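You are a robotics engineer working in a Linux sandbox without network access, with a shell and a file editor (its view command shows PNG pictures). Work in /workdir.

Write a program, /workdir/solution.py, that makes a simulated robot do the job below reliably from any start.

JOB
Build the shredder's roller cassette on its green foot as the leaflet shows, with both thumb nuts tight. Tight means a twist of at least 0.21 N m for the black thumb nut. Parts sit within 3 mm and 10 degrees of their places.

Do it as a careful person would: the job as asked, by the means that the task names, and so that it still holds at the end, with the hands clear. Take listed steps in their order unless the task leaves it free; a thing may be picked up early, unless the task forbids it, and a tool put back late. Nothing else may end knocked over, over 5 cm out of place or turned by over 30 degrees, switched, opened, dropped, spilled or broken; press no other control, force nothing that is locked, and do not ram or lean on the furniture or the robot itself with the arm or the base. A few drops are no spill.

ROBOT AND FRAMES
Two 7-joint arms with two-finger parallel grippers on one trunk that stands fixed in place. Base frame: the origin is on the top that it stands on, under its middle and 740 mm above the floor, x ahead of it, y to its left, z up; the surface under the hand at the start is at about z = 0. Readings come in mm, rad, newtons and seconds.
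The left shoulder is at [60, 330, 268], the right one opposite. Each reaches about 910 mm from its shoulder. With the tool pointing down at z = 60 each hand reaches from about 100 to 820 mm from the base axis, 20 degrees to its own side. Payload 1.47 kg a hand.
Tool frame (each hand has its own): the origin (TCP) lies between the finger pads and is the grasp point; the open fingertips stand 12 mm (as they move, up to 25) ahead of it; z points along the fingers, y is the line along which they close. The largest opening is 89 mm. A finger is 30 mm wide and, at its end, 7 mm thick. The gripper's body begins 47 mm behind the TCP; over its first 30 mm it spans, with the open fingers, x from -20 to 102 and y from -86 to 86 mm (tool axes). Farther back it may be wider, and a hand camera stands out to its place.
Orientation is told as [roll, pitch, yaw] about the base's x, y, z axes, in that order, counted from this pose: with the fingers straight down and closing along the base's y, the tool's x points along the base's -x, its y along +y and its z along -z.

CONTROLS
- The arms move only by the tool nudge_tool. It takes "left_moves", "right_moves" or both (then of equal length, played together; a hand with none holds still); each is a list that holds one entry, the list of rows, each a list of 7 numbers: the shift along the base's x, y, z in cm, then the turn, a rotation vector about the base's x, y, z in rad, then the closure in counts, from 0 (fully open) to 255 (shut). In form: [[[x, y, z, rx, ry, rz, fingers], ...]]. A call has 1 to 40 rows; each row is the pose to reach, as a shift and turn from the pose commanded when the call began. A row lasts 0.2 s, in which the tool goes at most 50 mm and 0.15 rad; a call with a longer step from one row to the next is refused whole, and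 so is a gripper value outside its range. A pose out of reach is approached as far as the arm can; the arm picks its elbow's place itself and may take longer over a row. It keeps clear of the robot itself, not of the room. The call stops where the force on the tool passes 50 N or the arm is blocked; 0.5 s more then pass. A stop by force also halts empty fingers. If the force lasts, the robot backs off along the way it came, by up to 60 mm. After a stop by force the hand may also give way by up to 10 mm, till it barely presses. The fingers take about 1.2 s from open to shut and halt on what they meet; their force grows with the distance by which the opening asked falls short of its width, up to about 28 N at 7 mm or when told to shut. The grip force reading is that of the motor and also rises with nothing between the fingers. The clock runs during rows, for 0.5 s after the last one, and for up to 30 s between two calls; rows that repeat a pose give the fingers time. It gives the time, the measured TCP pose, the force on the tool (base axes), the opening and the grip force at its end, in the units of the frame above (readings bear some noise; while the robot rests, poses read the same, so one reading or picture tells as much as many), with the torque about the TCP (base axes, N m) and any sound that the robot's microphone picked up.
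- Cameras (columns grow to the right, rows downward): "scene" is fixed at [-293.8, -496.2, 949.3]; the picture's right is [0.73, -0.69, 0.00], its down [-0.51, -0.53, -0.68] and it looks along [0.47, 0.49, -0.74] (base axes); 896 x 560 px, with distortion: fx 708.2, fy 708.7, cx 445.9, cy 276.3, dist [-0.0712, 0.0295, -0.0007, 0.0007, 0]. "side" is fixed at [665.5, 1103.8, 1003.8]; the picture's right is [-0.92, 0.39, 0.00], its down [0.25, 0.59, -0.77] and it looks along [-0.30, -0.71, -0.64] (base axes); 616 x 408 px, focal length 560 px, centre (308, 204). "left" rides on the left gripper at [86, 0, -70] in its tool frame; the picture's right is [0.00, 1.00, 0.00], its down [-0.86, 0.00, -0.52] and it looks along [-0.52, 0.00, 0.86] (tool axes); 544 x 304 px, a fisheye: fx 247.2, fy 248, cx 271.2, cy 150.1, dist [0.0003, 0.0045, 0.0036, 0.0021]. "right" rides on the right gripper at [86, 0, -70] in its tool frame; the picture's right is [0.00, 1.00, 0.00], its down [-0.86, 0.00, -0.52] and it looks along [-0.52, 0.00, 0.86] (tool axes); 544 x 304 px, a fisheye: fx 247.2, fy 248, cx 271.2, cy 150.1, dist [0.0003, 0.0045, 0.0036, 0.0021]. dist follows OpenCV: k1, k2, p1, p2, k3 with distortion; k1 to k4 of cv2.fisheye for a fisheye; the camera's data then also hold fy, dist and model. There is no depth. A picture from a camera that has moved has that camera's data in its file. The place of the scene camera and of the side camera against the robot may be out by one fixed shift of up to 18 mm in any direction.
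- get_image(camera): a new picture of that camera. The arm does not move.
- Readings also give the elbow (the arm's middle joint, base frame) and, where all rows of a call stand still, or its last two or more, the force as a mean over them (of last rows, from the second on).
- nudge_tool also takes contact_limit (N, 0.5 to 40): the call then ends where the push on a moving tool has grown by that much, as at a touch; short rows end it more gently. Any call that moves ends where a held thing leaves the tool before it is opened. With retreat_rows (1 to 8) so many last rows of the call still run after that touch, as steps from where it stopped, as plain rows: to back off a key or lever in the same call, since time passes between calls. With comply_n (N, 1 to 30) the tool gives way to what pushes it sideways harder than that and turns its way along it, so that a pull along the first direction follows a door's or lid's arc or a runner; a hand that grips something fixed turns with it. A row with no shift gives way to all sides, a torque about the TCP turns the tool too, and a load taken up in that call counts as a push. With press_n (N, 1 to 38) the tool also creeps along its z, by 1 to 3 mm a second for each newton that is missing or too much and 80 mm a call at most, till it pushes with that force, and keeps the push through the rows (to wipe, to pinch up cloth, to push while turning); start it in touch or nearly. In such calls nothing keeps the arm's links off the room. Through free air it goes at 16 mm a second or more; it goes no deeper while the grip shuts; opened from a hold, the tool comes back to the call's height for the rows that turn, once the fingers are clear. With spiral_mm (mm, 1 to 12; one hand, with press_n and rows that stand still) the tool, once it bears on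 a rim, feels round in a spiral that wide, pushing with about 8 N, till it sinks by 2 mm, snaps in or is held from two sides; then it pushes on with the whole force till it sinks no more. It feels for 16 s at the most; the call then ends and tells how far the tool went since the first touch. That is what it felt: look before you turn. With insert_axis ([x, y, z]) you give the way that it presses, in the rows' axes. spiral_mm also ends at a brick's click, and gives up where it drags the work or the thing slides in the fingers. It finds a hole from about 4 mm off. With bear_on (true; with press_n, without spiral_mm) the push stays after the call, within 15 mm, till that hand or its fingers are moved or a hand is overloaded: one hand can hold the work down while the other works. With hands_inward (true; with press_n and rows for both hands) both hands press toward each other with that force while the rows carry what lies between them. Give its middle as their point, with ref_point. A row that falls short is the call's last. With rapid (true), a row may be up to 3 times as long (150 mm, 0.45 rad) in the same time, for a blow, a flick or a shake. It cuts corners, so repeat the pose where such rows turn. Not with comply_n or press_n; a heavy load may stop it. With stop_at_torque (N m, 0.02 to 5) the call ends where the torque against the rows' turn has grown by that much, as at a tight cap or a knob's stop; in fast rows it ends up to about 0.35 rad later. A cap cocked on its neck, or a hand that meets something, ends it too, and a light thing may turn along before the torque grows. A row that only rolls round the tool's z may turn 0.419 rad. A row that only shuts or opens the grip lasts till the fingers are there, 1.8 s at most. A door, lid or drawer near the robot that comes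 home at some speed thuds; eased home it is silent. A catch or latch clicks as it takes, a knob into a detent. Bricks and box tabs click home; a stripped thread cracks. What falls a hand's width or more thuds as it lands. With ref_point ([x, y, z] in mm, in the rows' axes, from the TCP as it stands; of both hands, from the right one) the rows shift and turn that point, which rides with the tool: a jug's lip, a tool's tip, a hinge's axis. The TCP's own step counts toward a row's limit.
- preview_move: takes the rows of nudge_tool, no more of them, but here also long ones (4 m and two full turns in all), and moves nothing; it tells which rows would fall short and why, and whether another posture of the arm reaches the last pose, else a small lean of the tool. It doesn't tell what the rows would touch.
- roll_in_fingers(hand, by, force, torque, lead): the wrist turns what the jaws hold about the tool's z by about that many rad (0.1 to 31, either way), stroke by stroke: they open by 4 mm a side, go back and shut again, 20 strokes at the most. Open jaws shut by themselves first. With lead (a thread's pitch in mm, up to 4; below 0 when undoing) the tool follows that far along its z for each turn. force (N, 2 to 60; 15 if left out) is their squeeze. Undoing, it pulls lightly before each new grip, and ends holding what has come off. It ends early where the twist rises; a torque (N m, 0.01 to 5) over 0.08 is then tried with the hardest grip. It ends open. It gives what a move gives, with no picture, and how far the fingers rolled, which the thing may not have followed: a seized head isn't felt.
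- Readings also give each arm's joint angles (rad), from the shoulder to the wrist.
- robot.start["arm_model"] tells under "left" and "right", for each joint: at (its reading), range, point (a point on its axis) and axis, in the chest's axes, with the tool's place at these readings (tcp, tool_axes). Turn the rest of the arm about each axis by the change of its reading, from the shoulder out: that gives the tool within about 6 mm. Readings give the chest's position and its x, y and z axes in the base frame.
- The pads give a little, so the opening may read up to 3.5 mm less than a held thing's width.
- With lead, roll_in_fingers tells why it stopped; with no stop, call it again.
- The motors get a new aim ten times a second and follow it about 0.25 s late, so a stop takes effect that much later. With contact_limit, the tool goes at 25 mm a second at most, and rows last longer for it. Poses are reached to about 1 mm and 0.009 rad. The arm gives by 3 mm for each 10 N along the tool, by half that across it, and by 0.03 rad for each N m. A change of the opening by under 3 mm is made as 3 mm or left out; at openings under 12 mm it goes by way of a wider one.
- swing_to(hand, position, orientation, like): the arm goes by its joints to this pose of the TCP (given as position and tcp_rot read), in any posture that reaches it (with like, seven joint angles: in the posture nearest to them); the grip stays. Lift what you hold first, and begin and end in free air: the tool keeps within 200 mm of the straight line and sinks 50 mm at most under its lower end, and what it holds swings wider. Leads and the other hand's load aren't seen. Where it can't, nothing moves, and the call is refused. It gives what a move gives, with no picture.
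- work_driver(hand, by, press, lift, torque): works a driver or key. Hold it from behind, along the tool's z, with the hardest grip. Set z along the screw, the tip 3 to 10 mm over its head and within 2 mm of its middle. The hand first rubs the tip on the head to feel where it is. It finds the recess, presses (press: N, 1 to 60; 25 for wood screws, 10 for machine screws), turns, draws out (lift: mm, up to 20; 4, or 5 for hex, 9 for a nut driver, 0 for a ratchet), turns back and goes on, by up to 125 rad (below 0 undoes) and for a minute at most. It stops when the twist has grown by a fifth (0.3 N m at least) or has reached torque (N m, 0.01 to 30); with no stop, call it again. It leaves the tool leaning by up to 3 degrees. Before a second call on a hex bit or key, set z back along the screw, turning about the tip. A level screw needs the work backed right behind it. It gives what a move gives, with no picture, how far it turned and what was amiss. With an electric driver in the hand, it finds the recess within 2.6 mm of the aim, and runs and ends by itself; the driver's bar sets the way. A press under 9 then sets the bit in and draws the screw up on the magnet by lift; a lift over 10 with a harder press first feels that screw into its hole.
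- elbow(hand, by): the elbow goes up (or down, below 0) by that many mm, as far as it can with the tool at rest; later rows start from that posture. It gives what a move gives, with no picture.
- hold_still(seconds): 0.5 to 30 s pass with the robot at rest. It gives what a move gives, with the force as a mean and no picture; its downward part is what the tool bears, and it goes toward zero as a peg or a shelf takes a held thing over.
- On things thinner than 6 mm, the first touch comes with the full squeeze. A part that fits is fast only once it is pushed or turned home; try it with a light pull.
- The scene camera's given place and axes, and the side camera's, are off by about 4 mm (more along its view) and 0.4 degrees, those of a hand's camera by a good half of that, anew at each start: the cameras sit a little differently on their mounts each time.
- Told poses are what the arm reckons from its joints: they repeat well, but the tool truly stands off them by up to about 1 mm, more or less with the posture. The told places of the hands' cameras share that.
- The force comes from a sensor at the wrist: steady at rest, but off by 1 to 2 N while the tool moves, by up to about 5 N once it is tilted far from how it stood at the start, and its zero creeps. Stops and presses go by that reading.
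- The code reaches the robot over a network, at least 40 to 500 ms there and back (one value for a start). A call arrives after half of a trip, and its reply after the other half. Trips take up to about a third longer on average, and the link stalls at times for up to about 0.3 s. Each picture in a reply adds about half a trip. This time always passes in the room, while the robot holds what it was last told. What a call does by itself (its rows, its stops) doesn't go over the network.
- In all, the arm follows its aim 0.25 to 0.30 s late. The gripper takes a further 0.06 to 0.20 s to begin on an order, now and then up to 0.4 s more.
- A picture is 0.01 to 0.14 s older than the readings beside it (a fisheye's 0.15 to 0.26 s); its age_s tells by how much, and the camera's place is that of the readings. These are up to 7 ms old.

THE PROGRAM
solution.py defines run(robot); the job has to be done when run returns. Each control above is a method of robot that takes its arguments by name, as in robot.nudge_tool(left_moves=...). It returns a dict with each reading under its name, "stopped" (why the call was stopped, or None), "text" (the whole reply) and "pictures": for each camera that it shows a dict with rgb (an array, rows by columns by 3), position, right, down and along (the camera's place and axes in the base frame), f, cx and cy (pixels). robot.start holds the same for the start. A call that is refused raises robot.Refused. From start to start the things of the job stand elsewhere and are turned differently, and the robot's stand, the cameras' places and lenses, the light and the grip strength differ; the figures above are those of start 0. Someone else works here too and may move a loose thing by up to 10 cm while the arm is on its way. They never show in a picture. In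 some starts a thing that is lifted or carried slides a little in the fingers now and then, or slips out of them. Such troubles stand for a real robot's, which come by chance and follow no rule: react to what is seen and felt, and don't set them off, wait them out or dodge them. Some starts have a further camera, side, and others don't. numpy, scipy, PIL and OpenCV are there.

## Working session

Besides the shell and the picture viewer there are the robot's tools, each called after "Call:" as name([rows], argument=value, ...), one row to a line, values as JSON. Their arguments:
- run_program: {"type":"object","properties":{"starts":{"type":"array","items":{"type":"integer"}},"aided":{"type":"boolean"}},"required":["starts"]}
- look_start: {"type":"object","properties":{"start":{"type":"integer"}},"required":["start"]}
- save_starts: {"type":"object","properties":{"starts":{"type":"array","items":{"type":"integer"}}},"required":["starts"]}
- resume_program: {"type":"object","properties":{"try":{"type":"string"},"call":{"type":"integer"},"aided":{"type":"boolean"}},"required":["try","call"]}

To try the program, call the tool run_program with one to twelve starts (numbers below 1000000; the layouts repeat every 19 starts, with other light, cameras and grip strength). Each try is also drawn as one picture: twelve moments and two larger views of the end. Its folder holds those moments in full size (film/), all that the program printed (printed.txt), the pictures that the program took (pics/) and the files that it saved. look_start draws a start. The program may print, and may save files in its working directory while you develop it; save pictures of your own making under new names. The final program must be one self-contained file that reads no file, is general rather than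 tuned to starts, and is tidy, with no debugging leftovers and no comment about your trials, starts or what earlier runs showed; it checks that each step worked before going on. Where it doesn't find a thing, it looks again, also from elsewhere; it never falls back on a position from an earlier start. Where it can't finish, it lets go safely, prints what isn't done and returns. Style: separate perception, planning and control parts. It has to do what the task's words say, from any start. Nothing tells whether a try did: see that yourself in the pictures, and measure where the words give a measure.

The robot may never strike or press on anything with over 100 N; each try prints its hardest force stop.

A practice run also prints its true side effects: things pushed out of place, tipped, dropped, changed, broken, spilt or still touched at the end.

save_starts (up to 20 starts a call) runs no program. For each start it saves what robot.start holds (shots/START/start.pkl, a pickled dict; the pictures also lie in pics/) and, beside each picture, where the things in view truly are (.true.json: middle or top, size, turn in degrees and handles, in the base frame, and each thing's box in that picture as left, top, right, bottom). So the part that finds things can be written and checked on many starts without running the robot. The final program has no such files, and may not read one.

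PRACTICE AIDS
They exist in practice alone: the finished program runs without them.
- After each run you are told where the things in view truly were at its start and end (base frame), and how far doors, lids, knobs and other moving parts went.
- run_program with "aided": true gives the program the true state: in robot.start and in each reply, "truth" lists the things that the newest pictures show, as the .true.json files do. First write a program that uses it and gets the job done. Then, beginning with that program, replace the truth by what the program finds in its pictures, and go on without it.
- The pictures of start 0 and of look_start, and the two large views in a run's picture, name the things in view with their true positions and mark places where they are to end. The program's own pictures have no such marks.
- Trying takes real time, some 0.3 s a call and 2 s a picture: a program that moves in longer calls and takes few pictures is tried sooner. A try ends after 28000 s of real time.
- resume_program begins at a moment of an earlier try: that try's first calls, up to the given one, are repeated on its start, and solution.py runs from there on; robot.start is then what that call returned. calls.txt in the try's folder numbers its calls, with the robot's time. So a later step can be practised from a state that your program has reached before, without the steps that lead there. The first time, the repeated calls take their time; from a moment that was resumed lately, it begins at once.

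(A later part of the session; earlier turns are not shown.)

```bash
cd /workdir; cat dev/build.py; python3 dev/build.py final; wc solution.py; sed -n 1,330p solution.py
```

```text
import sys,glob,re
s=''.join(open(f).read() for f in sorted(glob.glob('/workdir/src/*.py')))
if 'final' in sys.argv: s=''.join(l for l in s.splitlines(True) if not l.rstrip().endswith('#D'))
else:
    for f in sys.argv[1:]: s+='\n'+open(f).read()
    s+=open('/workdir/dev/harness.py').read()
compile(s,'s','exec'); open('/workdir/solution.py','w').write(s); print(s.count('\n'),'lines')
1891 lines
 1891 11659 94341 solution.py
"""Builds the shredder's roller cassette on its green foot, as the leaflet shows.

The file has four parts: perception (pictures to poses), planning (poses to grasps and
paths), control (the arms) and the job, which strings them together. Units are mm, rad and N.
"""
import copy
from collections import namedtuple
from contextlib import contextmanager
from dataclasses import dataclass
from functools import cache, cached_property, partial
from itertools import chain, islice, product

import cv2
import numpy as np
from scipy import ndimage
from scipy.spatial.transform import Rotation

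deg = np.radians

# ------------------------------------------------------------------ the parts and the leaflet

# Colours are flags: a middling grey counts both as bright and as black.
UNSEEN, WOOD, BRIGHT, BLACK, BLUE, GREEN, BRONZE, OTHER = 0, 1, 2, 4, 8, 16, 32, 64

# width is the size across the jaws; a kind with a length is a flat bar along its own y, with
# bores for the shafts and holes for the posts; below its waist a kind has only a narrower neck.
Kind = namedtuple("Kind", "name colour width height bore waist neck length hole hexagon", defaults=(0, 0, 0, 0, False))
GEAR = Kind("gear", BRIGHT, 48.4, 12, 12.9, hexagon=True)
RING = Kind("ring", BRIGHT, 55, 11, 13.5, hexagon=True)
SPACER = Kind("spacer", BLUE, 29.3, 11, 14.9)
BUSH = Kind("bush", BRONZE, 23.4, 18, 10.7, waist=9, neck=16)
NUT = Kind("thumb nut", BLACK, 28.5, 17.7, 9.4, waist=7, neck=17)
COVER = Kind("gear cover", BLACK, 54, 8, 16, length=180, hole=15)
PLATE = Kind("end plate", GREEN, 50, 10, 16.5, length=180, hole=9.5)
FOOT = Kind("foot", GREEN, 78.8, 18, 0, length=188.8)
DISCS, BARS = (GEAR, RING, SPACER, BUSH, NUT), (COVER, PLATE)

# The foot's frame: x runs away from the label, y to the left as seen from the label's side.
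FOOT_HALF = np.array([39.4, 94.4])
FOOT_TOP = 18
SHAFT_Y, SHAFT_TOP = 22, 117.5
POST_Y, POST_TOP = 75, 121
HEXAGON_TOP = 95
PINS = [(SHAFT_Y, 4.9, SHAFT_TOP), (POST_Y, 3.9, POST_TOP)]

# A seat: where along the foot a part goes, the height of its underside, and its turn there.
Seat = namedtuple("Seat", "kind y z turn")


def leaflet():
    """The seats in the order of the leaflet's steps."""
    flats = {SHAFT_Y: deg(30), -SHAFT_Y: deg(40)}
    seats = [Seat(GEAR, y, FOOT_TOP, flats[y]) for y in (SHAFT_Y, -SHAFT_Y)]
    seats.append(Seat(COVER, 0, 31, 0))
    for layer in range(5):
        y, z = SHAFT_Y * (-1) ** layer, 39 + RING.height * layer
        seats += [Seat(RING, y, z, flats[y]), Seat(SPACER, -y, z, 0)]
    seats.append(Seat(PLATE, 0, 96, 0))
    seats += [Seat(BUSH, y, 97, 0) for y in (SHAFT_Y, -SHAFT_Y)]
    return seats + [Seat(NUT, y, 106, 0) for y in (POST_Y, -POST_Y)]


# ------------------------------------------------------------------ the robot and its ways

BASES = {"left": (60.0, 330.0), "right": (60.0, -330.0)}
FULL_OPENING = 88.7
SHOULDER_Z, UPPER_ARM, FOREARM, WRIST_OFFSET, WRIST_LENGTH, REACH = 268, 298, 351, 76, 247, 760
USUAL_JOINTS = (-0.4, 0, 2, 0, 1.5, 0)
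TOOL_DOWN = np.diag([-1.0, 1.0, -1.0])
MOUNT_DOUBT = np.array([5, 5, 5, 1, 1, 1])
# The gripper's body and its camera: from and to along the tool's x, half-width, start behind the TCP.
HAND_BLOCKS = [(-22, 22, 52, 47), (-40, 40, 52, 65), (-58, -30, 18, 75), (20, 112, 25, 62), (100, 130, 25, 90),
               (-50, 50, 50, 170)]
# The middles of balls that cover the hand, and how far they keep from those of the other arm.
HAND_BALLS = np.array([(0, 35, -25), (0, -35, -25), (75, 0, -85), (0, 0, -90), (0, 0, -170), (0, 0, -250)])
ARMS_APART = 155
ELBOW_SIZE = 150                # how far the forearm may stand out around the elbow's joint

# An upright body: its middle, yaw and half-sizes, the radius that rounds it off, and its top.
Body = namedtuple("Body", "x y yaw half_x half_y rounding top")
STAND = [Body(*base, 0, 0, 0, radius, top) for base in BASES.values() for radius, top in ((65, 13), (56, 330))] + [
    Body(0, 0, 0, 0, 0, 50, 125), Body(-15, 0, 0, 90, 28, 0, 125), Body(-100, 0, 0, 100, 0, 30, np.inf)]

STEP, TURN_STEP = 44, 0.135     # the most that a row shifts and turns the hand
CARRY_Z = 165                   # the TCP's height at which the fingers pass over the pins
OVER_PARTS = 32                 # the height at which a load passes over the loose parts
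LOWEST_OVER_PINS = 77           # the TCP's height at which the gripper's body still clears them
TALL = 290                      # nothing that stands on the bench is taken to be taller
HOVER = 62                      # how far before its grasp the hand looks at a part
TOUCH = 8                       # the push that counts as meeting something
SEATED = 3.5                    # a part seen no higher than this above its seat sits on it
PLAIN = 0.7                     # the share of a part's edges that one picture has to bear out for that
STROKE = 4.8                    # one turn of the wrist on a nut
TILT_RANGE = (-0.6, 0.9)        # how far the hand can tilt with its fingertips on the bench
ASTRIDE = 24                    # the opening at which the fingers pass on both sides of a post
TIGHT = 0.21                    # N m

# ------------------------------------------------------------------ geometry

# A pose of a hand: the TCP, the yaw, and the tilt about the closing line (camera up is positive).
Pose = namedtuple("Pose", "x y z yaw tilt")
# A place of a thing: x, y and z of its underside, its yaw, and its lean about the base's x and y.
X, Y, Z, YAW, LEAN_X, LEAN_Y = np.eye(6)


def wrap(angle, period=2 * np.pi):
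    return (angle + period / 2) % period - period / 2


def heading(angle):
    return np.stack([np.cos(angle), np.sin(angle)], -1)


def apart(first, second, axes=2):
    return np.linalg.norm(np.subtract(first[:axes], second[:axes]))


def polar(base, point):
    x, y = np.subtract(point[:2], base)
    return np.arctan2(y, x), np.hypot(x, y)


def tool_axes(pose):
    return TOOL_DOWN @ Rotation.from_euler("yz", [pose[4], pose[3]]).as_matrix().T


def from_tool(points, pose):
    return points @ tool_axes(pose) + pose[:3]


def to_tool(points, pose):
    return (points - pose[:3]) @ tool_axes(pose).T


def box_distance(points, box):
    """The level distance from points to a box given by its middle, yaw and half-sizes."""
    local = (points - np.array(box[:2])) @ heading(box[2] + np.array([0, np.pi / 2])).T
    return np.linalg.norm(np.maximum(abs(local) - box[3:5], 0), axis=-1)


def turn_of(places):
    places = np.asarray(places, float)
    return (Rotation.from_rotvec(places[..., [4, 5, 3]] * (1, 1, 0))
            * Rotation.from_rotvec(places[..., [4, 5, 3]] * (0, 0, 1))).as_matrix()


def blocks_of(kind, place):
    """Points on the edges of the one or two convex blocks that make up a thing at this place."""
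    plan = heading(deg(np.arange(0, 360, 15)))
    if kind.length:
        plan = plan / abs(plan).max(1, keepdims=True) * (1, kind.length / kind.width)
    sizes = [(kind.width, kind.waist, kind.height), (kind.neck, 0, kind.waist)][:1 + bool(kind.waist)]
    blocks = [[(*point * width / 2, z) for z in ends for point in plan] for width, *ends in sizes]
    return np.array(blocks) @ turn_of(place).T + place[:3]


def body_of(kind, place):
    points = np.vstack(blocks_of(kind, place))
    size = (kind.width / 2, kind.length / 2, 0) if kind.length else (0, 0, kind.width / 2)
    return Body(*points.mean(0)[:2], place[3], *size, points[:, 2].max())


def seat_place(foot, seat):
    return foot + np.array([*seat.y * heading(foot[3] + np.pi / 2), seat.z, seat.turn, 0, 0])


def fingertip(opening):
    """How far ahead of the TCP the fingertips stand at this opening."""
    return np.sqrt(55 ** 2 - (opening / 2 - 8.9) ** 2) - 30.04


def finger_outline(opening):
    """Corners (y, z) of one finger and of its linkage in the tool frame, and their half-widths."""
    y, z = opening / 2, fingertip(opening)
    knee = (55.7 + 0.34 * opening, -36 - 0.36 * opening)
    return [([(y, z), (y + 7, z), (y + 7, z - 12), (y, z - 12)], 16),
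            ([(y, z - 9), (y + 13, z - 9), (y + 14, z - 50), (y, z - 50)], 16),
            ([(y + 6, z - 36), (y + 24, z - 38), knee, (knee[0], knee[1] - 16), (20, -60)], 13)]
# ================================================================== PERCEPTION

class Picture:
    """A colour picture with the model of its camera, placed in the base frame."""

    def __init__(self, data):
        self.smooth = cv2.GaussianBlur(np.asarray(data["rgb"], np.float32), (0, 0), 0.6)
        self.position = np.array(data["position"], float)
        self.axes = Rotation.from_matrix([data["right"], data["down"], data["along"]]).as_matrix()
        self.focal = np.array([data["f"], data.get("fy", data["f"])])
        self.centre = np.array([data["cx"], data["cy"]])
        self.fisheye = data.get("model") == "fisheye"
        self.dist = np.array(data.get("dist", [0, 0]), float)
        self.usable = np.pad(np.ones(np.subtract(self.smooth.shape[:2], 6), np.uint8), 3)

    def remounted(self, error):
        """The same picture from a camera shifted (mm) and turned (0.01 rad) in its own axes."""
        other = copy.copy(self)
        other.position = self.position + error[:3] @ self.axes
        other.axes = Rotation.from_rotvec(error[3:] / 100).as_matrix() @ self.axes
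        return other

    def project(self, points):
        local = (points - self.position) @ self.axes.T
        side = np.hypot(local[..., 0], local[..., 1]) + 1e-9
        angle = np.arctan2(side, local[..., 2])
        if self.fisheye:
            radius = angle * np.polyval([*self.dist[::-1], 1], angle ** 2)
        else:
            radius = np.tan(np.minimum(angle, 1.0))
            radius = radius * np.polyval([self.dist[1], self.dist[0], 1], radius ** 2)
        return self.centre + self.focal * local[..., :2] * (radius / side)[..., None]

    def sample(self, layer, pixels, method=cv2.INTER_LINEAR):
        """Values of a picture-sized layer at these pixels; zero outside the picture."""
        grid = pixels.reshape(len(pixels), -1, 2).astype(np.float32)
        return cv2.remap(layer, grid, None, method).reshape(pixels.shape[:-1] + layer.shape[2:])

    def at(self, layer, points):
        return self.sample(layer, self.project(points), cv2.INTER_NEAREST)

    def covered_by(self, points):
        """Per pixel: whether it lies among these points, which stand a few mm apart."""
        pixels = self.project(points).round().astype(int)[:, ::-1]
        layer = np.zeros_like(self.usable)
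        layer[tuple(pixels[((pixels >= 0) & (pixels < layer.shape)).all(1)].T)] = 1
        return cv2.dilate(layer, disc(4))

    def hide(self, points):
        """Marks the outline of a convex body as unusable."""
        outline = cv2.convexHull(self.project(points).round().astype(np.int32))
        cv2.fillConvexPoly(self.usable, outline, 0)
        cv2.polylines(self.usable, [outline], True, 0, 3)

    def without(self, bodies):
        """The same picture with these convex bodies hidden."""
        other = copy.copy(self)
        other.usable = self.usable.copy()
        for points in bodies:
            other.hide(points)
        return other

    def hide_hand(self, pose, opening):
        """Marks the fingers and the dark corners of the lens as unusable."""
        rows, columns = np.indices(self.usable.shape)
        self.usable[np.hypot(columns - self.centre[0], rows - self.centre[1]) > 1.05 * self.focal[0]] = 0
        for corners, half in finger_outline(opening):
            for side in (1, -1):
                body = np.array([(x, side * y, z) for y, z in corners for x in (-half, half)])
                self.hide(from_tool(body, pose))

    @cached_property
    def tones(self):
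        """Per pixel: redness, blueness and brightness, as logarithms."""
        red, green, blue = np.log(self.smooth + 4).transpose(2, 0, 1)
        return np.dstack([red - green, blue - green, green])

    def wood_tone(self):
        """The tone of the bench top for this camera: the warmest wide stretch in front of the robot."""
        grid = ground_grid((100, -700), (600, 700), 10)
        tones = self.at(self.tones, grid)[self.at(self.usable, grid) > 0]
        warmth = tones[:, 0] - tones[:, 1]
        return np.median(tones[abs(warmth - np.percentile(warmth, 85)) < 0.15], axis=0)

    def sort_colours(self, wood):
        """Gives each pixel its colour, judged against the bench top's tone and its brightness near by."""
        red, blue, light = (self.tones - wood).transpose(2, 0, 1)
        wooden = (abs(red) < 0.07) & (abs(blue) < 0.11) & (light > -0.9) & (self.usable > 0)
        shade = cv2.blur(light * wooden, (71, 71)) / (cv2.blur(wooden.astype(float), (71, 71)) + 0.02)
        grey, lit = (red < -0.04) & (blue > 0.06), light - shade
        rules = [(UNSEEN, self.usable == 0),
                 (WOOD, wooden),
                 (BRONZE, (red > 0.09) & (blue < -0.12)),
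                 (BLUE, (red < -0.24) & (blue > 0.52)),
                 (GREEN, (red < -0.3) & (blue < 0.15)),
                 (BLACK, (lit < -0.9) | grey & (lit < -0.5)),
                 (BLACK | BRIGHT, grey & (lit < -0.15)),
                 (BRIGHT, grey)]
        self.colours = np.select([rule for _, rule in rules], [name for name, _ in rules], OTHER).astype(np.uint8)

    def share(self, colour, points):
        """Which share of the points that the picture shows has this colour; none if it shows few."""
        colours = self.at(self.colours, points)
        seen = colours[colours != UNSEEN]
        return np.mean(seen & colour > 0) if len(seen) > 0.4 * colours.size else 0.0

    def across(self, points, tangents):
        """The pixels of points on edges, and the picture's directions across those edges."""
        pixels = self.project(points)
        along = self.project(points + 0.1 * tangents) - pixels
        return pixels, along[..., ::-1] * (1, -1) / np.linalg.norm(along, axis=-1, keepdims=True)

    def contrast(self, points, tangents):
        """From 0 to 1: how clearly the colour changes across each of these edge points."""
        pixels, normals = self.across(points, tangents)
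        step = self.sample(self.smooth, pixels + 0.8 * normals) - self.sample(self.smooth, pixels - 0.8 * normals)
        step = np.linalg.norm(step, axis=-1) / (np.linalg.norm(self.sample(self.smooth, pixels), axis=-1) + 60)
        return step / (step + 0.12)

    def nearest_edges(self, points, tangents, reach):
        """Where the picture has an edge near each edge point: pixels, normals and whether it has one."""
        pixels, normals = self.across(points, tangents)
        steps = np.arange(-reach - 1, reach + 1.01, 0.25)
        lines = pixels[:, None] + steps[:, None] * normals[:, None]
        profile = self.sample(self.smooth, lines, cv2.INTER_CUBIC)
        slope = np.linalg.norm(profile[:, 4:] - profile[:, :-4], axis=2)
        before, here, after, steps = slope[:, :-2], slope[:, 1:-1], slope[:, 2:], steps[3:-3]
        merit = here * ((here >= before) & (here > after)) * np.exp(-0.8 * (steps / reach) ** 2)
        best = np.arange(len(pixels)), merit.argmax(1)
        bend = np.minimum(before[best] - 2 * here[best] + after[best], -1e-6)
        offsets = steps[best[1]] + np.clip(0.125 * (before[best] - after[best]) / bend, -0.25, 0.25)
        return pixels + offsets[:, None] * normals, normals, merit[best] > 4


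def disc(radius):
    return cv2.getStructuringElement(cv2.MORPH_ELLIPSE, (2 * int(radius) + 1,) * 2)


def ground_grid(low, high, cell, height=0.0):
    x, y = np.meshgrid(np.arange(low[0], high[0], cell), np.arange(low[1], high[1], cell), indexing="ij")
    return np.dstack([x, y, np.full(x.shape, height)])


# ------------------------------------------------------------------ edge models
# An edge model is an array of rows: a point, then the edge's direction there.

def rim(radius, z, y=0.0, angles=None):
    angles = np.linspace(0, 2 * np.pi, int(12 + 1.3 * radius), False) if angles is None else angles
    x, across = heading(angles).T
    return np.c_[radius * x, y + radius * across, z + 0 * x, -across, x, 0 * x]
```

```bash
cd /workdir; sed -n 330,830p solution.py
```

```text
def border(corners, z, shares):
    """Points along the sides of a polygon whose corners run anticlockwise."""
    rows = []
    for first, second in zip(corners, np.roll(corners, -1, 0)):
        side = second - first
        rows += [[*(first + share * side), z, *side / np.linalg.norm(side), 0] for share in shares(side)]
    return np.array(rows)


def rectangle(half, z):
    corners = np.array([(1, -1), (1, 1), (-1, 1), (-1, -1)]) * half
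    return border(corners, z, lambda side: np.linspace(0.07, 0.93, int(np.linalg.norm(side) / 8)))


def facing(edges, eye):
    """By how much the eye lies outside the upright face below each edge point, as a slope."""
    sight = eye - edges[:, :3]
    return (sight[:, 0] * edges[:, 4] - sight[:, 1] * edges[:, 3]) / np.linalg.norm(sight, axis=1)


def part_edges(kind, eye):
    """The edges of a part as seen from a point in the part's own frame."""
    top, radius = kind.height, kind.width / 2
    if eye[2] < 0:
        return np.vstack([rim(radius, kind.waist), rim(kind.neck / 2, 0), rim(kind.bore / 2, 0)])
    if kind.hexagon:
        corners = kind.bore / np.sqrt(3) * heading(deg(np.arange(30, 390, 60)))
        bore = border(corners, top, lambda side: (0.2, 0.35, 0.5, 0.65, 0.8))
    else:
        bore = rim(kind.bore / 2, top)
    if kind is GEAR:
        tooth = [(19.3, -0.14), (24.4, -0.03), (24.4, 0.03), (19.3, 0.14)]
        corners = [r * heading(deg(20) * n + angle) for n in range(18) for r, angle in tooth]
        flanks = border(np.array(corners), top, lambda side: [0.5])
        return np.vstack([flanks, bore])
    if kind is RING:
        outline = rim(radius - 0.85, top - 0.35)
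        return np.vstack([outline[facing(outline, eye) < 0.45], bore])
    if kind.length:
        outline = rectangle((radius, kind.length / 2), top)
        bore = np.vstack([rim(size / 2, top, side * y) for size, y in ((kind.bore, SHAFT_Y), (kind.hole, POST_Y))
                          for side in (1, -1)])
    else:
        outline = rim(radius, top)
    near = facing(outline, eye) > 0.15
    lower = outline[near] - (0, 0, top - kind.waist, 0, 0, 0)
    return np.vstack([outline[~near] if kind.colour == BLACK else outline, lower, bore])


def foot_edges(eye):
    """The edges of the bare foot, its shafts and its posts as seen from a point in its frame."""
    outline = rectangle(FOOT_HALF, FOOT_TOP)
    slope = facing(outline, eye)
    edges = [outline[(slope < -0.03) | (slope > 0.15)]]
    for y, radius, top in [(side * y, *pin) for y, *pin in PINS for side in (1, -1)]:
        away = np.array([0, y]) - eye[:2]
        distance, bearing = np.linalg.norm(away), np.arctan2(away[1], away[0])
        if distance > 35:
            edges.append(rim(radius - 0.8, top - 0.7, y, bearing + np.linspace(-0.9, 0.9, 7)))
            for side in heading(bearing + np.array([1, -1]) * (np.pi / 2 + np.arcsin(radius / distance))):
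                edges.append([[*(radius * side + (0, y)), z, 0, 0, 1] for z in np.linspace(102, 114, 6)])
    return np.vstack(edges)


def put(edges, places):
    """The points and directions of an edge model in the base frame, for one place or for many."""
    turn = np.swapaxes(turn_of(places), -1, -2)
    return edges[:, :3] @ turn + places[..., None, :3], edges[:, 3:] @ turn


def visible(model, picture, place):
    """Those edges of a model, put at this place, that the picture can show."""
    edges = model((picture.position - place[:3]) @ turn_of(place))
    return edges[picture.at(picture.usable, put(edges, place)[0]) > 0]


# ------------------------------------------------------------------ fitting edge models

def fit_edges(views, size, reaches):
    """Finds the numbers, each of about unit size, with which views() lies on the pictures' edges.

    views(numbers) lists (picture, points, directions). Also gives the share of points that agree.
    """
    numbers = np.zeros(size)
    for reach in reaches:
        found = [picture.nearest_edges(points, tangents, reach) for picture, points, tangents in views(numbers)]
        pixels, normals, clear = (np.concatenate(column) for column in zip(*found))

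        def misses(trial):
            expected = np.vstack([picture.project(points) for picture, points, _ in views(trial)])
            return ((expected - pixels) * normals).sum(1)

        miss = misses(numbers)
        slopes = np.array([misses(numbers + 0.01 * unit) - miss for unit in np.eye(size)]).T / 0.01
        step = np.zeros(size)
        for _ in range(5):
            weighted = slopes.T * clear / (1 + ((miss + slopes @ step) / max(0.4, reach / 5)) ** 2)
            step = -np.linalg.solve(weighted @ slopes + np.eye(size), weighted @ miss + numbers)
        numbers = numbers + step
    return numbers, np.mean(clear & (abs(miss + slopes @ step) < 0.8))


def fit_part(pictures, kind, guess, search, freedom):
    """The place of a part near a guess, and the share of its edges that the pictures bear out.

    search lists the changes of the place that are tried first; freedom lists the ways in which
    the best of them is then refined, each as large as the doubt along it.
    """
    def views_at(place):
        views = [(picture, visible(partial(part_edges, kind), picture, place)) for picture in pictures]
        return [view for view in views if len(view[1]) >= 12]

    trials = guess + search
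    start = trials[np.argmax(sum(picture.contrast(*put(edges, trials)).mean(1) for picture, edges in views_at(guess)))]
    views = views_at(start)
    if not views:
        return guess, 0.0
    numbers, agreement = fit_edges(lambda trial: [(picture, *put(edges, start + trial @ freedom))
                                                  for picture, edges in views], len(freedom), (2.5, 2, 1.5))
    place = start + numbers @ freedom
    return hexagon_turn(pictures[0], kind, place) if kind is RING else place, agreement


def hexagon_turn(picture, kind, place):
    """The place with the yaw at which the dark corners of a part's hexagonal bore stand."""
    angles, flats = deg(np.arange(0, 360, 4)), kind.bore / 2
    rims = np.array([put(rim(flats * size, kind.height, angles=angles), place)[0] for size in (1, 1.05, 1.1, 1.15)])
    light = picture.sample(picture.tones[..., 2], picture.project(rims)).mean(0)
    return place + YAW * np.angle(light @ np.exp(6j * angles)) / 6


def lattice(*axes):
    """All sums of steps along several ways; each axis is a way and its list of steps."""
    sums = np.zeros((1, 6))
    for way, steps in axes:
        sums = (sums[:, None] + np.outer(steps, way)).reshape(-1, 6)
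    return sums


def fit_foot(pictures, foot):
    """The foot's place, the error of a hand camera's mount and their agreement with views at several yaws."""
    mount, freedom = np.zeros(6), np.array([10 * X, 10 * Y, 0.1 * YAW])
    for reaches in ((8, 6, 5, 4), (3, 2, 2, 1.5)):
        models = [visible(foot_edges, picture.remounted(mount), foot) for picture in pictures]

        def views(trial):
            return [(picture.remounted(mount + trial[3:] * MOUNT_DOUBT), *put(edges, foot + trial[:3] @ freedom))
                    for picture, edges in zip(pictures, models)]

        numbers, agreement = fit_edges(views, 9, reaches)
        foot, mount = foot + numbers[:3] @ freedom, mount + numbers[3:] * MOUNT_DOUBT
    return foot, mount, agreement


def calibrate(pictures, guess):
    """The best of such fits from all around a rough guess at the foot's place."""
    steps = range(-15, 16, 5)
    starts = guess + lattice((X, steps), (Y, steps), (YAW, deg([-2, 2])))
    return fit_foot(pictures, max((fit_foot(pictures, start) for start in starts), key=lambda fit: fit[2])[0])


# ------------------------------------------------------------------ finding things

@dataclass(eq=False)
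class Part:
    """A part that was seen: from how far at the nearest, how often, and whether it is certain how it lies."""
    kind: Kind
    place: np.ndarray
    distance: float = 0.0
    sightings: int = 1
    certain: bool = False

    @property
    def flat(self):
        """Whether it lies on the bench the right way up."""
        return not self.place[[2, 4, 5]].any()


def outline_of(kind, place, margin=0.0, z=0.0):
    """Points around a thing at this place, that far outside it and that high above its underside."""
    radius = kind.width / 2 + margin
    return put(rectangle((radius, kind.length / 2 + margin), z) if kind.length else rim(radius, z), place)[0]


def face_of(kind, place):
    """Points on the top face of a thing at this place."""
    return outline_of(kind, place, -min(8, (kind.width - kind.bore) / 4), kind.height)


def top_view(picture, height, cell):
    """The picture's colours on a level plane, as far as the camera looks down steeply enough."""
    grid = ground_grid(picture.position[:2] - 480, picture.position[:2] + 480, cell, height)
    steep = np.linalg.norm(grid[..., :2] - picture.position[:2], axis=-1) < 1.45 * picture.position[2]
    return picture.at(picture.colours, grid) * steep, grid[..., :2]


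def patches_of(colours, colour, cell):
    """Where a top view has this colour, with bores and other small gaps filled."""
    patches = cv2.morphologyEx(np.minimum(colours & colour, 1), cv2.MORPH_CLOSE, disc(1))
    _, gaps, stats, _ = cv2.connectedComponentsWithStats(1 - patches, connectivity=4)
    return patches | (stats[:, cv2.CC_STAT_AREA] * cell ** 2 < 600)[gaps]


def round_patches(picture, kinds):
    """The kinds and rough places of round patches that have a part's colour and size."""
    colours, grid = top_view(picture, 9, 2)
    for kind in kinds:
        depth = cv2.distanceTransform(patches_of(colours, kind.colour, 2), cv2.DIST_L2, 5) * 4 / kind.width
        cores = (depth > 0.7) & (depth < 1.45) & (depth > cv2.dilate(depth, disc(kind.width / 4)) - 0.1)
        _, _, stats, middles = cv2.connectedComponentsWithStats(cores.astype(np.uint8))
        for (_, _, *size, _), middle in zip(stats[1:], middles[1:]):
            if max(size) < 0.35 * kind.width:
                yield kind, np.array([*grid[0, 0] + 2 * middle[::-1], 0, 0, 0, 0])


def bar_patches(picture, kinds):
    """The kinds and rough places of bars that fill a patch of their colour and stand out from it."""
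    colours, grid = top_view(picture, 9, 4)
    around = ground_grid((-112, -112), (113, 113), 4)[..., :2]
    for kind in kinds:
        patches = patches_of(colours, kind.colour, 4)
        _, _, stats, _ = cv2.connectedComponentsWithStats(patches)
        for left, top, columns, rows, area in stats[1:]:
            if not 0.6 < 16 * area / (kind.width * kind.length) < 4:
                continue
            crop, trials = np.s_[top:top + rows, left:left + columns], []
            for yaw in deg(np.arange(0, 180, 4)):
                beyond = box_distance(around, (0, 0, yaw, kind.width / 2, kind.length / 2))
                inside, band = beyond == 0, (beyond > 2) & (beyond < 14)
                merit = cv2.filter2D(patches[crop].astype(np.float32), -1, inside / inside.sum() - band / band.sum(),
                                     borderType=cv2.BORDER_CONSTANT)
                trials.append((merit.max(), *grid[crop].reshape(-1, 2)[merit.argmax()], 0, yaw, 0, 0))
            if max(trials)[0] > 0.5:
                yield kind, np.array(max(trials)[1:])


def fit_flat(picture, kind, guess):
    steps = np.arange(-6, 6.1, 1.5)
    turns = deg(np.arange(-30, 30, 4)) if kind.hexagon else deg([-3, 0, 3]) if kind.length else [0]
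    return fit_part([picture], kind, guess, lattice((X, steps), (Y, steps), (YAW, turns)),
                    np.array([5 * X, 5 * Y, 0.1 * YAW]))


def fit_on_bench(picture, kind, guess):
    """The place of a part that lies flat near a guess, or None, and how well it shows."""
    place, agreement = fit_flat(picture, kind, guess)
    if (agreement < 0.55 or picture.share(kind.colour, face_of(kind, place)) < 0.6
            or picture.share(WOOD, outline_of(kind, place, 12, kind.height / 2)) < 0.45):
        return None, 0.0
    return place, agreement


def find_parts(picture):
    """The parts that lie flat on the bench in this picture."""
    parts = []
    for kind, guess in [*round_patches(picture, DISCS), *bar_patches(picture, BARS)]:
        place, agreement = fit_on_bench(picture, kind, guess)
        if place is not None and np.mean(picture.at(picture.usable, outline_of(kind, place, 3))) > 0.88:
            parts.append((agreement, Part(kind, place, np.linalg.norm(place[:3] - picture.position))))
    return [part for agreement, part in parts
            if not any(more > agreement and apart(other.place, part.place) < 15 for more, other in parts)]


def find_foot(picture):
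    """The rough place of the bare foot, taken to face the robot, or None."""
    for _, guess in bar_patches(picture, [FOOT]):
        steps = np.arange(-12, 12.1, 2)
        trials = guess + lattice((X, steps), (Y, steps), (YAW, deg(np.arange(-6, 6.1, 2))))
        edges = visible(foot_edges, picture, guess)
        if len(edges) < 50:
            continue
        contrast = picture.contrast(*put(edges, trials)).mean(1)
        place = trials[contrast.argmax()]
        if contrast.max() > 0.4 and picture.share(WOOD, outline_of(FOOT, place, 20, 9)) > 0.5:
            ahead = heading(0) + heading(polar((0, 0), place)[0])
            place[3] = wrap(place[3] + np.pi * (heading(place[3]) @ ahead < 0))
            return place
    return None


def label_showing(pictures, foot):
    """From 0 to 1: how pale the strip looks where a foot at this place has its label; 0.3 if it isn't seen."""
    strip = np.array([(-FOOT_HALF[0], y, z, 0, -1, 0) for y in range(-45, 46, 3) for z in (3, 5, 7)])
    return max((picture.share(BRIGHT, put(strip, foot)[0]) for picture in pictures
                if facing(strip, (picture.position - foot[:3]) @ turn_of(foot)).min() > 0.12), default=0.3)


def fit_in_hand(picture, kind, guess, yaw):
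    """The place of a held part, or None. The part may have slid or tipped between the pads.

    One picture tells little about the distance, so the plainest account of it is preferred.
    """
    forward, sideways = heading(yaw) @ [X, Y], heading(yaw + np.pi / 2) @ [X, Y]
    pitch = heading(yaw + np.pi / 2) @ [LEAN_X, LEAN_Y]
    across, along = (forward + Z) / 2, (forward - Z) / 2
    slack = [(sideways, (-1.2, 0, 1.2)), (YAW, deg([-4, 0, 4]) if kind.hexagon else [0])]
    accounts = [(0, [(across, (-1.2, 0, 1.2))]),
                (0.08, [(Z, np.arange(-11, 9))]),
                (0.08, [(forward, np.arange(-14, 15))]),
                (0.16, [(Z, np.arange(-10, 9)), (forward, np.arange(-10, 11, 2))]),
                (0.16, [(Z, np.arange(-8, 9)), (pitch, deg(np.arange(-15, 16, 3)))])]
    fits = []
    for doubt, moves in accounts:
        place, agreement = fit_part([picture], kind, guess, lattice(*slack, *moves),
                                    np.array([2 * across, 0.25 * along, sideways, 0.05 * YAW, 0.01 * pitch]))
        fits.append((agreement - doubt, place))
    merit, place = max(fits, key=lambda fit: fit[0])
    return place if merit > 0.35 else None


def pins_of(foot, z):
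    """Points around each shaft and each post from this height up."""
    return [put(np.vstack([rim(6.5, z, y), rim(5, POST_TOP, y)]), foot)[0]
            for y in (SHAFT_Y, -SHAFT_Y, POST_Y, -POST_Y)]


def fit_on_pins(pictures, foot, seat):
    """The place of a part that sits in a seat or hangs above it, and how well it shows. A bar may hang askew.

    It takes more than one picture to tell how the part stands in its play.
    """
    kind, home = seat.kind, seat_place(foot, seat)
    pictures = [picture.without(pins_of(foot, seat.z + kind.height)) for picture in pictures]
    askew, play = heading(foot[3]) @ [LEAN_X, LEAN_Y], 1.2 if len(pictures) > 1 else 0.3
    slack = [(askew, deg(range(-4, 5, 2)))] if kind.length else [(X, (0, -play, play)), (Y, (0, -play, play))]
    slack += [(YAW, deg((0, -4, 4, -8, 8)))] * (kind is GEAR)
    place, agreement = fit_part(pictures, kind, home, lattice((Z, np.arange(-5, POST_TOP + 2 - seat.z, 0.5)), *slack),
                                np.array([play * X, play * Y, 3 * Z, 0.03 * YAW, 0.01 * askew]))
    share = np.mean([picture.share(kind.colour, face_of(kind, place)) for picture in pictures])
    return place, agreement * (share > 0.6)


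@cache
def stand_points():
    """Points all over the sides of the robot's stand."""
    ground = ground_grid((-240, -410), (140, 411), 4)
    return np.vstack([ground[abs(box_distance(ground[..., :2], body) - body.rounding) < 3] + (0, 0, z)
                      for body in STAND for z in np.arange(0, min(body.top, SHOULDER_Z), 4)])


def stray_spots(views, kind, grid, least):
    """The middles of the lumps, in a grid of points 4 mm apart, that get so many votes as a stray part."""
    votes = np.array([picture.at(evidence, grid) for picture, evidence in views])
    lumps, count = ndimage.label((votes.sum(0) >= least) & (votes.min(0) > -1))
    spots = []
    for lump in (lumps == index for index in range(1, count + 1)):
        if 16 * len(np.unique(grid[lump][:, :2], axis=0)) > 6 * kind.width:
            weights = 4 ** votes.sum(0)[lump]
            spots.append((weights.sum(), np.average(grid[lump], 0, weights)))
    return [middle for _, middle in sorted(spots, key=lambda spot: -spot[0])]


def likeness(views, kind, place):
    """How well the outline of a part at this place covers the evidence; it should not float or sink."""
    blocks, areas = blocks_of(kind, place), []
    for picture, evidence in views:
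        drawn = np.zeros(evidence.shape, np.uint8)
        for corners in picture.project(blocks):
            cv2.fillConvexPoly(drawn, cv2.convexHull((16 * corners).astype(np.int32)), 1, shift=4)
        areas.append(evidence[drawn > 0].sum() * (apart(place, picture.position, 3) / picture.focal[0]) ** 2)
    lowest, full = blocks[..., 2].min(), kind.width * (kind.length or 0.8 * kind.width)
    return np.mean(areas) / full + 0.05 * min(lowest, 0) - 0.004 * min(lowest, 12)


def fit_stray(views, kind, spot):
    """The place of a part that may lie any way up near a spot, or None."""
    def place_at(numbers):
        place = numbers * (1, 1, 1, 0.04, 0.04, 0.04)
        return place - np.r_[turn_of(place)[:, 2] * (kind.waist + kind.height) / 2, 0, 0, 0]

    def climb(numbers, steps):
        best = likeness(views, kind, place_at(numbers))
        for step, way in product(steps, [X, Y, Z, LEAN_X, LEAN_Y, YAW][:5 + bool(kind.length)]):
            for change in (step * way, -step * way):
                while (merit := likeness(views, kind, place_at(numbers + change))) > best:
                    best, numbers = merit, numbers + change
        return best, numbers

    if kind.length:
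        turns = [(yaw, 0, 0) for yaw in deg(np.arange(0, 180, 15))]
    else:
        turns = [(0, 0, 0), (0, np.pi, 0)] + [(0, *lean * heading(bearing))
                                             for lean in (0.5, np.pi / 2) for bearing in deg(np.arange(0, 360, 45))]
    rough = sorted((climb(np.r_[spot, np.divide(turn, 0.04)], (4, 2)) for turn in turns), key=lambda fit: -fit[0])
    fine = sorted((climb(numbers, (4, 2, 2, 1, 1, 0.5)) for _, numbers in rough[:5]), key=lambda fit: -fit[0])
    return place_at(fine[0][1]) if fine[0][0] > 0.35 else None


def level_if_seen_so(pictures, kind, place):
    """The place level on the bench near this one, either way up, if the edges in all views agree; else this one."""
    upright = np.r_[blocks_of(kind, place)[0].mean(0)[:2], 0, place[3], 0, 0]
    accounts = [(0.7, place)]
    for guess in [upright, upright + kind.height * Z + np.pi * LEAN_X][:1 + bool(kind.waist)]:
        places, agreements = zip(*(fit_flat(picture, kind, guess) for picture in pictures))
        spread = np.mean([apart(seen, np.median(places, axis=0)) for seen in places])
        accounts.append((np.mean(agreements) - 0.08 * spread, places[np.argmax(agreements)]))
    return max(accounts, key=lambda account: account[0])[1]


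class Bench:
    """What the pictures have told of the bench: its bare stretches, the foot and the parts."""

    CELL = 4
    LEVELS = (0, 50, 90, 140)

    def __init__(self):
        self.grid = ground_grid((-300, -1100), (1100, 1100), self.CELL)
        self.clear = np.zeros((len(self.LEVELS), *self.grid.shape[:2]), np.uint8)
        self.foot = None
        self.loose = []
        self.built = {}

    def note_wood(self, picture, doubt=0):
        """Marks the cells, at each level, through which the picture sees the bench top."""
        wood = cv2.morphologyEx((picture.colours == WOOD).astype(np.uint8), cv2.MORPH_OPEN, disc(3))
        for index, level in enumerate(self.LEVELS):
            if level < picture.position[2] - 60:
                self.clear[index:] |= cv2.erode(picture.at(wood, self.grid + (0, 0, level)), disc(doubt / self.CELL))

    def note_parts(self, picture):
        """Forgets the parts in whose place the picture shows wood, and enters those that it shows."""
        self.loose = [part for part in self.loose if apart(part.place, picture.position) > 1.2 * picture.position[2]
                      or picture.share(WOOD, face_of(part.kind, part.place) - (0, 0, 4)) < 0.8]
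        for part in find_parts(picture):
            if self.is_taken(part.place):
                continue
            twins = [old for old in self.loose if apart(old.place, part.place) < 0.7 * part.kind.width
                     or old.kind is part.kind and not old.sightings and apart(old.place, part.place) < old.kind.length]
            if any(old.certain and not old.flat for old in twins):
                continue
            same = [old for old in twins if old.kind is part.kind and apart(old.place, part.place) < 14]
            nearest = min([part] + same, key=lambda seen: seen.distance - 30 * (seen is part))
            nearest.sightings = 1 + sum(old.sightings for old in same)
            nearest.certain = any(old.certain for old in same)
            if same or not any(old.distance < part.distance - 100 for old in twins):
                self.loose = [old for old in self.loose if old not in twins] + [nearest]
                if nearest.sightings > 1:
                    self.note_low(nearest.kind, nearest.place, 14)

    def note_low(self, kind, place, margin):
        """What hides the wood here is a known thing and not a tall one."""
        body = body_of(kind, place)
        self.clear |= box_distance(self.grid[..., :2], body) < body.rounding + margin

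    def note_foot(self, place):
        self.foot = place
        self.loose = [part for part in self.loose if not self.is_taken(part.place)]
        self.note_low(FOOT, place, 36)

    def is_taken(self, places):
        """Whether the robot or the foot stands there, so that no loose part can lie flat."""
        return np.any([box_distance(places[..., :2], body) < body.rounding + 8
                       for body in STAND + self.foot_bodies()[:2]], axis=0)

    def foot_bodies(self):
        if self.foot is None:
            return []
        x, y, _, yaw = self.foot[:4]
        return [body_of(FOOT, self.foot), Body(x, y, yaw, 15, 122, 0, 8)] + [
            Body(*self.foot[:2] + side * along * heading(yaw + np.pi / 2), 0, 0, 0, 8, top)
            for along, _, top in PINS for side in (1, -1)]

    def evidence(self, picture, kind):
        """The picture, and per pixel: 1 for a part of this kind that isn't known yet, down to -1 for bare wood.

        Only the open bench counts: the leaflet and the robot's stand have the parts' colours too.
        """
        known = [part for part in self.loose if part.certain or part.kind is not kind and part.sightings > 1]
        alike = [block for part in [*known, *self.built.values(), Part(FOOT, self.foot)]
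                 if part.kind.colour | kind.colour in (kind.colour, BLACK | BRIGHT)
                 for block in blocks_of(part.kind, part.place)]
        alike += pins_of(self.foot, max([FOOT_TOP] + [seat.z for seat in self.built]))
        open_bench = picture.covered_by(self.grid[self.clear[0] > 0]) > picture.covered_by(stand_points())
        colours = picture.colours * picture.without(alike).usable * open_bench
        rules = [colours & kind.colour > 0, colours == WOOD, np.isin(colours, (BRIGHT, BLUE, GREEN, BRONZE))]
        return picture, np.select(rules, [1, -1, -0.4]).astype(np.float32)

    def suspects(self, pictures, kind):
        """Spots where these pictures show a kind's colour on what was bare bench."""
        grid = self.grid + (0, 0, 10)
        too_far = np.all([np.linalg.norm(grid[..., :2] - base, axis=-1) > REACH for base in BASES.values()], axis=0)
        grid[(self.clear[0] == 0) | self.is_taken(grid) | too_far, 2] = 2000
        return stray_spots([self.evidence(picture, kind) for picture in pictures], kind, grid, 0.5) if pictures else []

    def note_stray(self, pictures, kind, spot):
        """Enters the part that close views of a spot show there, however it lies; tells whether they do."""
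        views = [self.evidence(picture, kind) for picture in pictures]
        grid = np.stack([ground_grid(spot[:2] - 110, spot[:2] + 110, 4, z) for z in range(2, 135, 4)])
        for middle in stray_spots(views, kind, grid, 1.5)[:2]:
            place = fit_stray(views, kind, middle)
            if place is not None and (blocks_of(kind, place)[..., 2].min() < 25 or apart(place, self.foot) < 150):
                part = Part(kind, level_if_seen_so(pictures, kind, place), 250, 2, certain=True)
                self.loose = [old for old in self.loose if old.certain or apart(old.place, middle) > 25] + [part]
                self.note_low(kind, part.place, 14)
                return True
        return False

    def doubt(self, kind, spot):
        """It is no longer certain how a part at this spot lies, or that it is there: any new sighting counts more."""
        for part in self.parts(kind):
```

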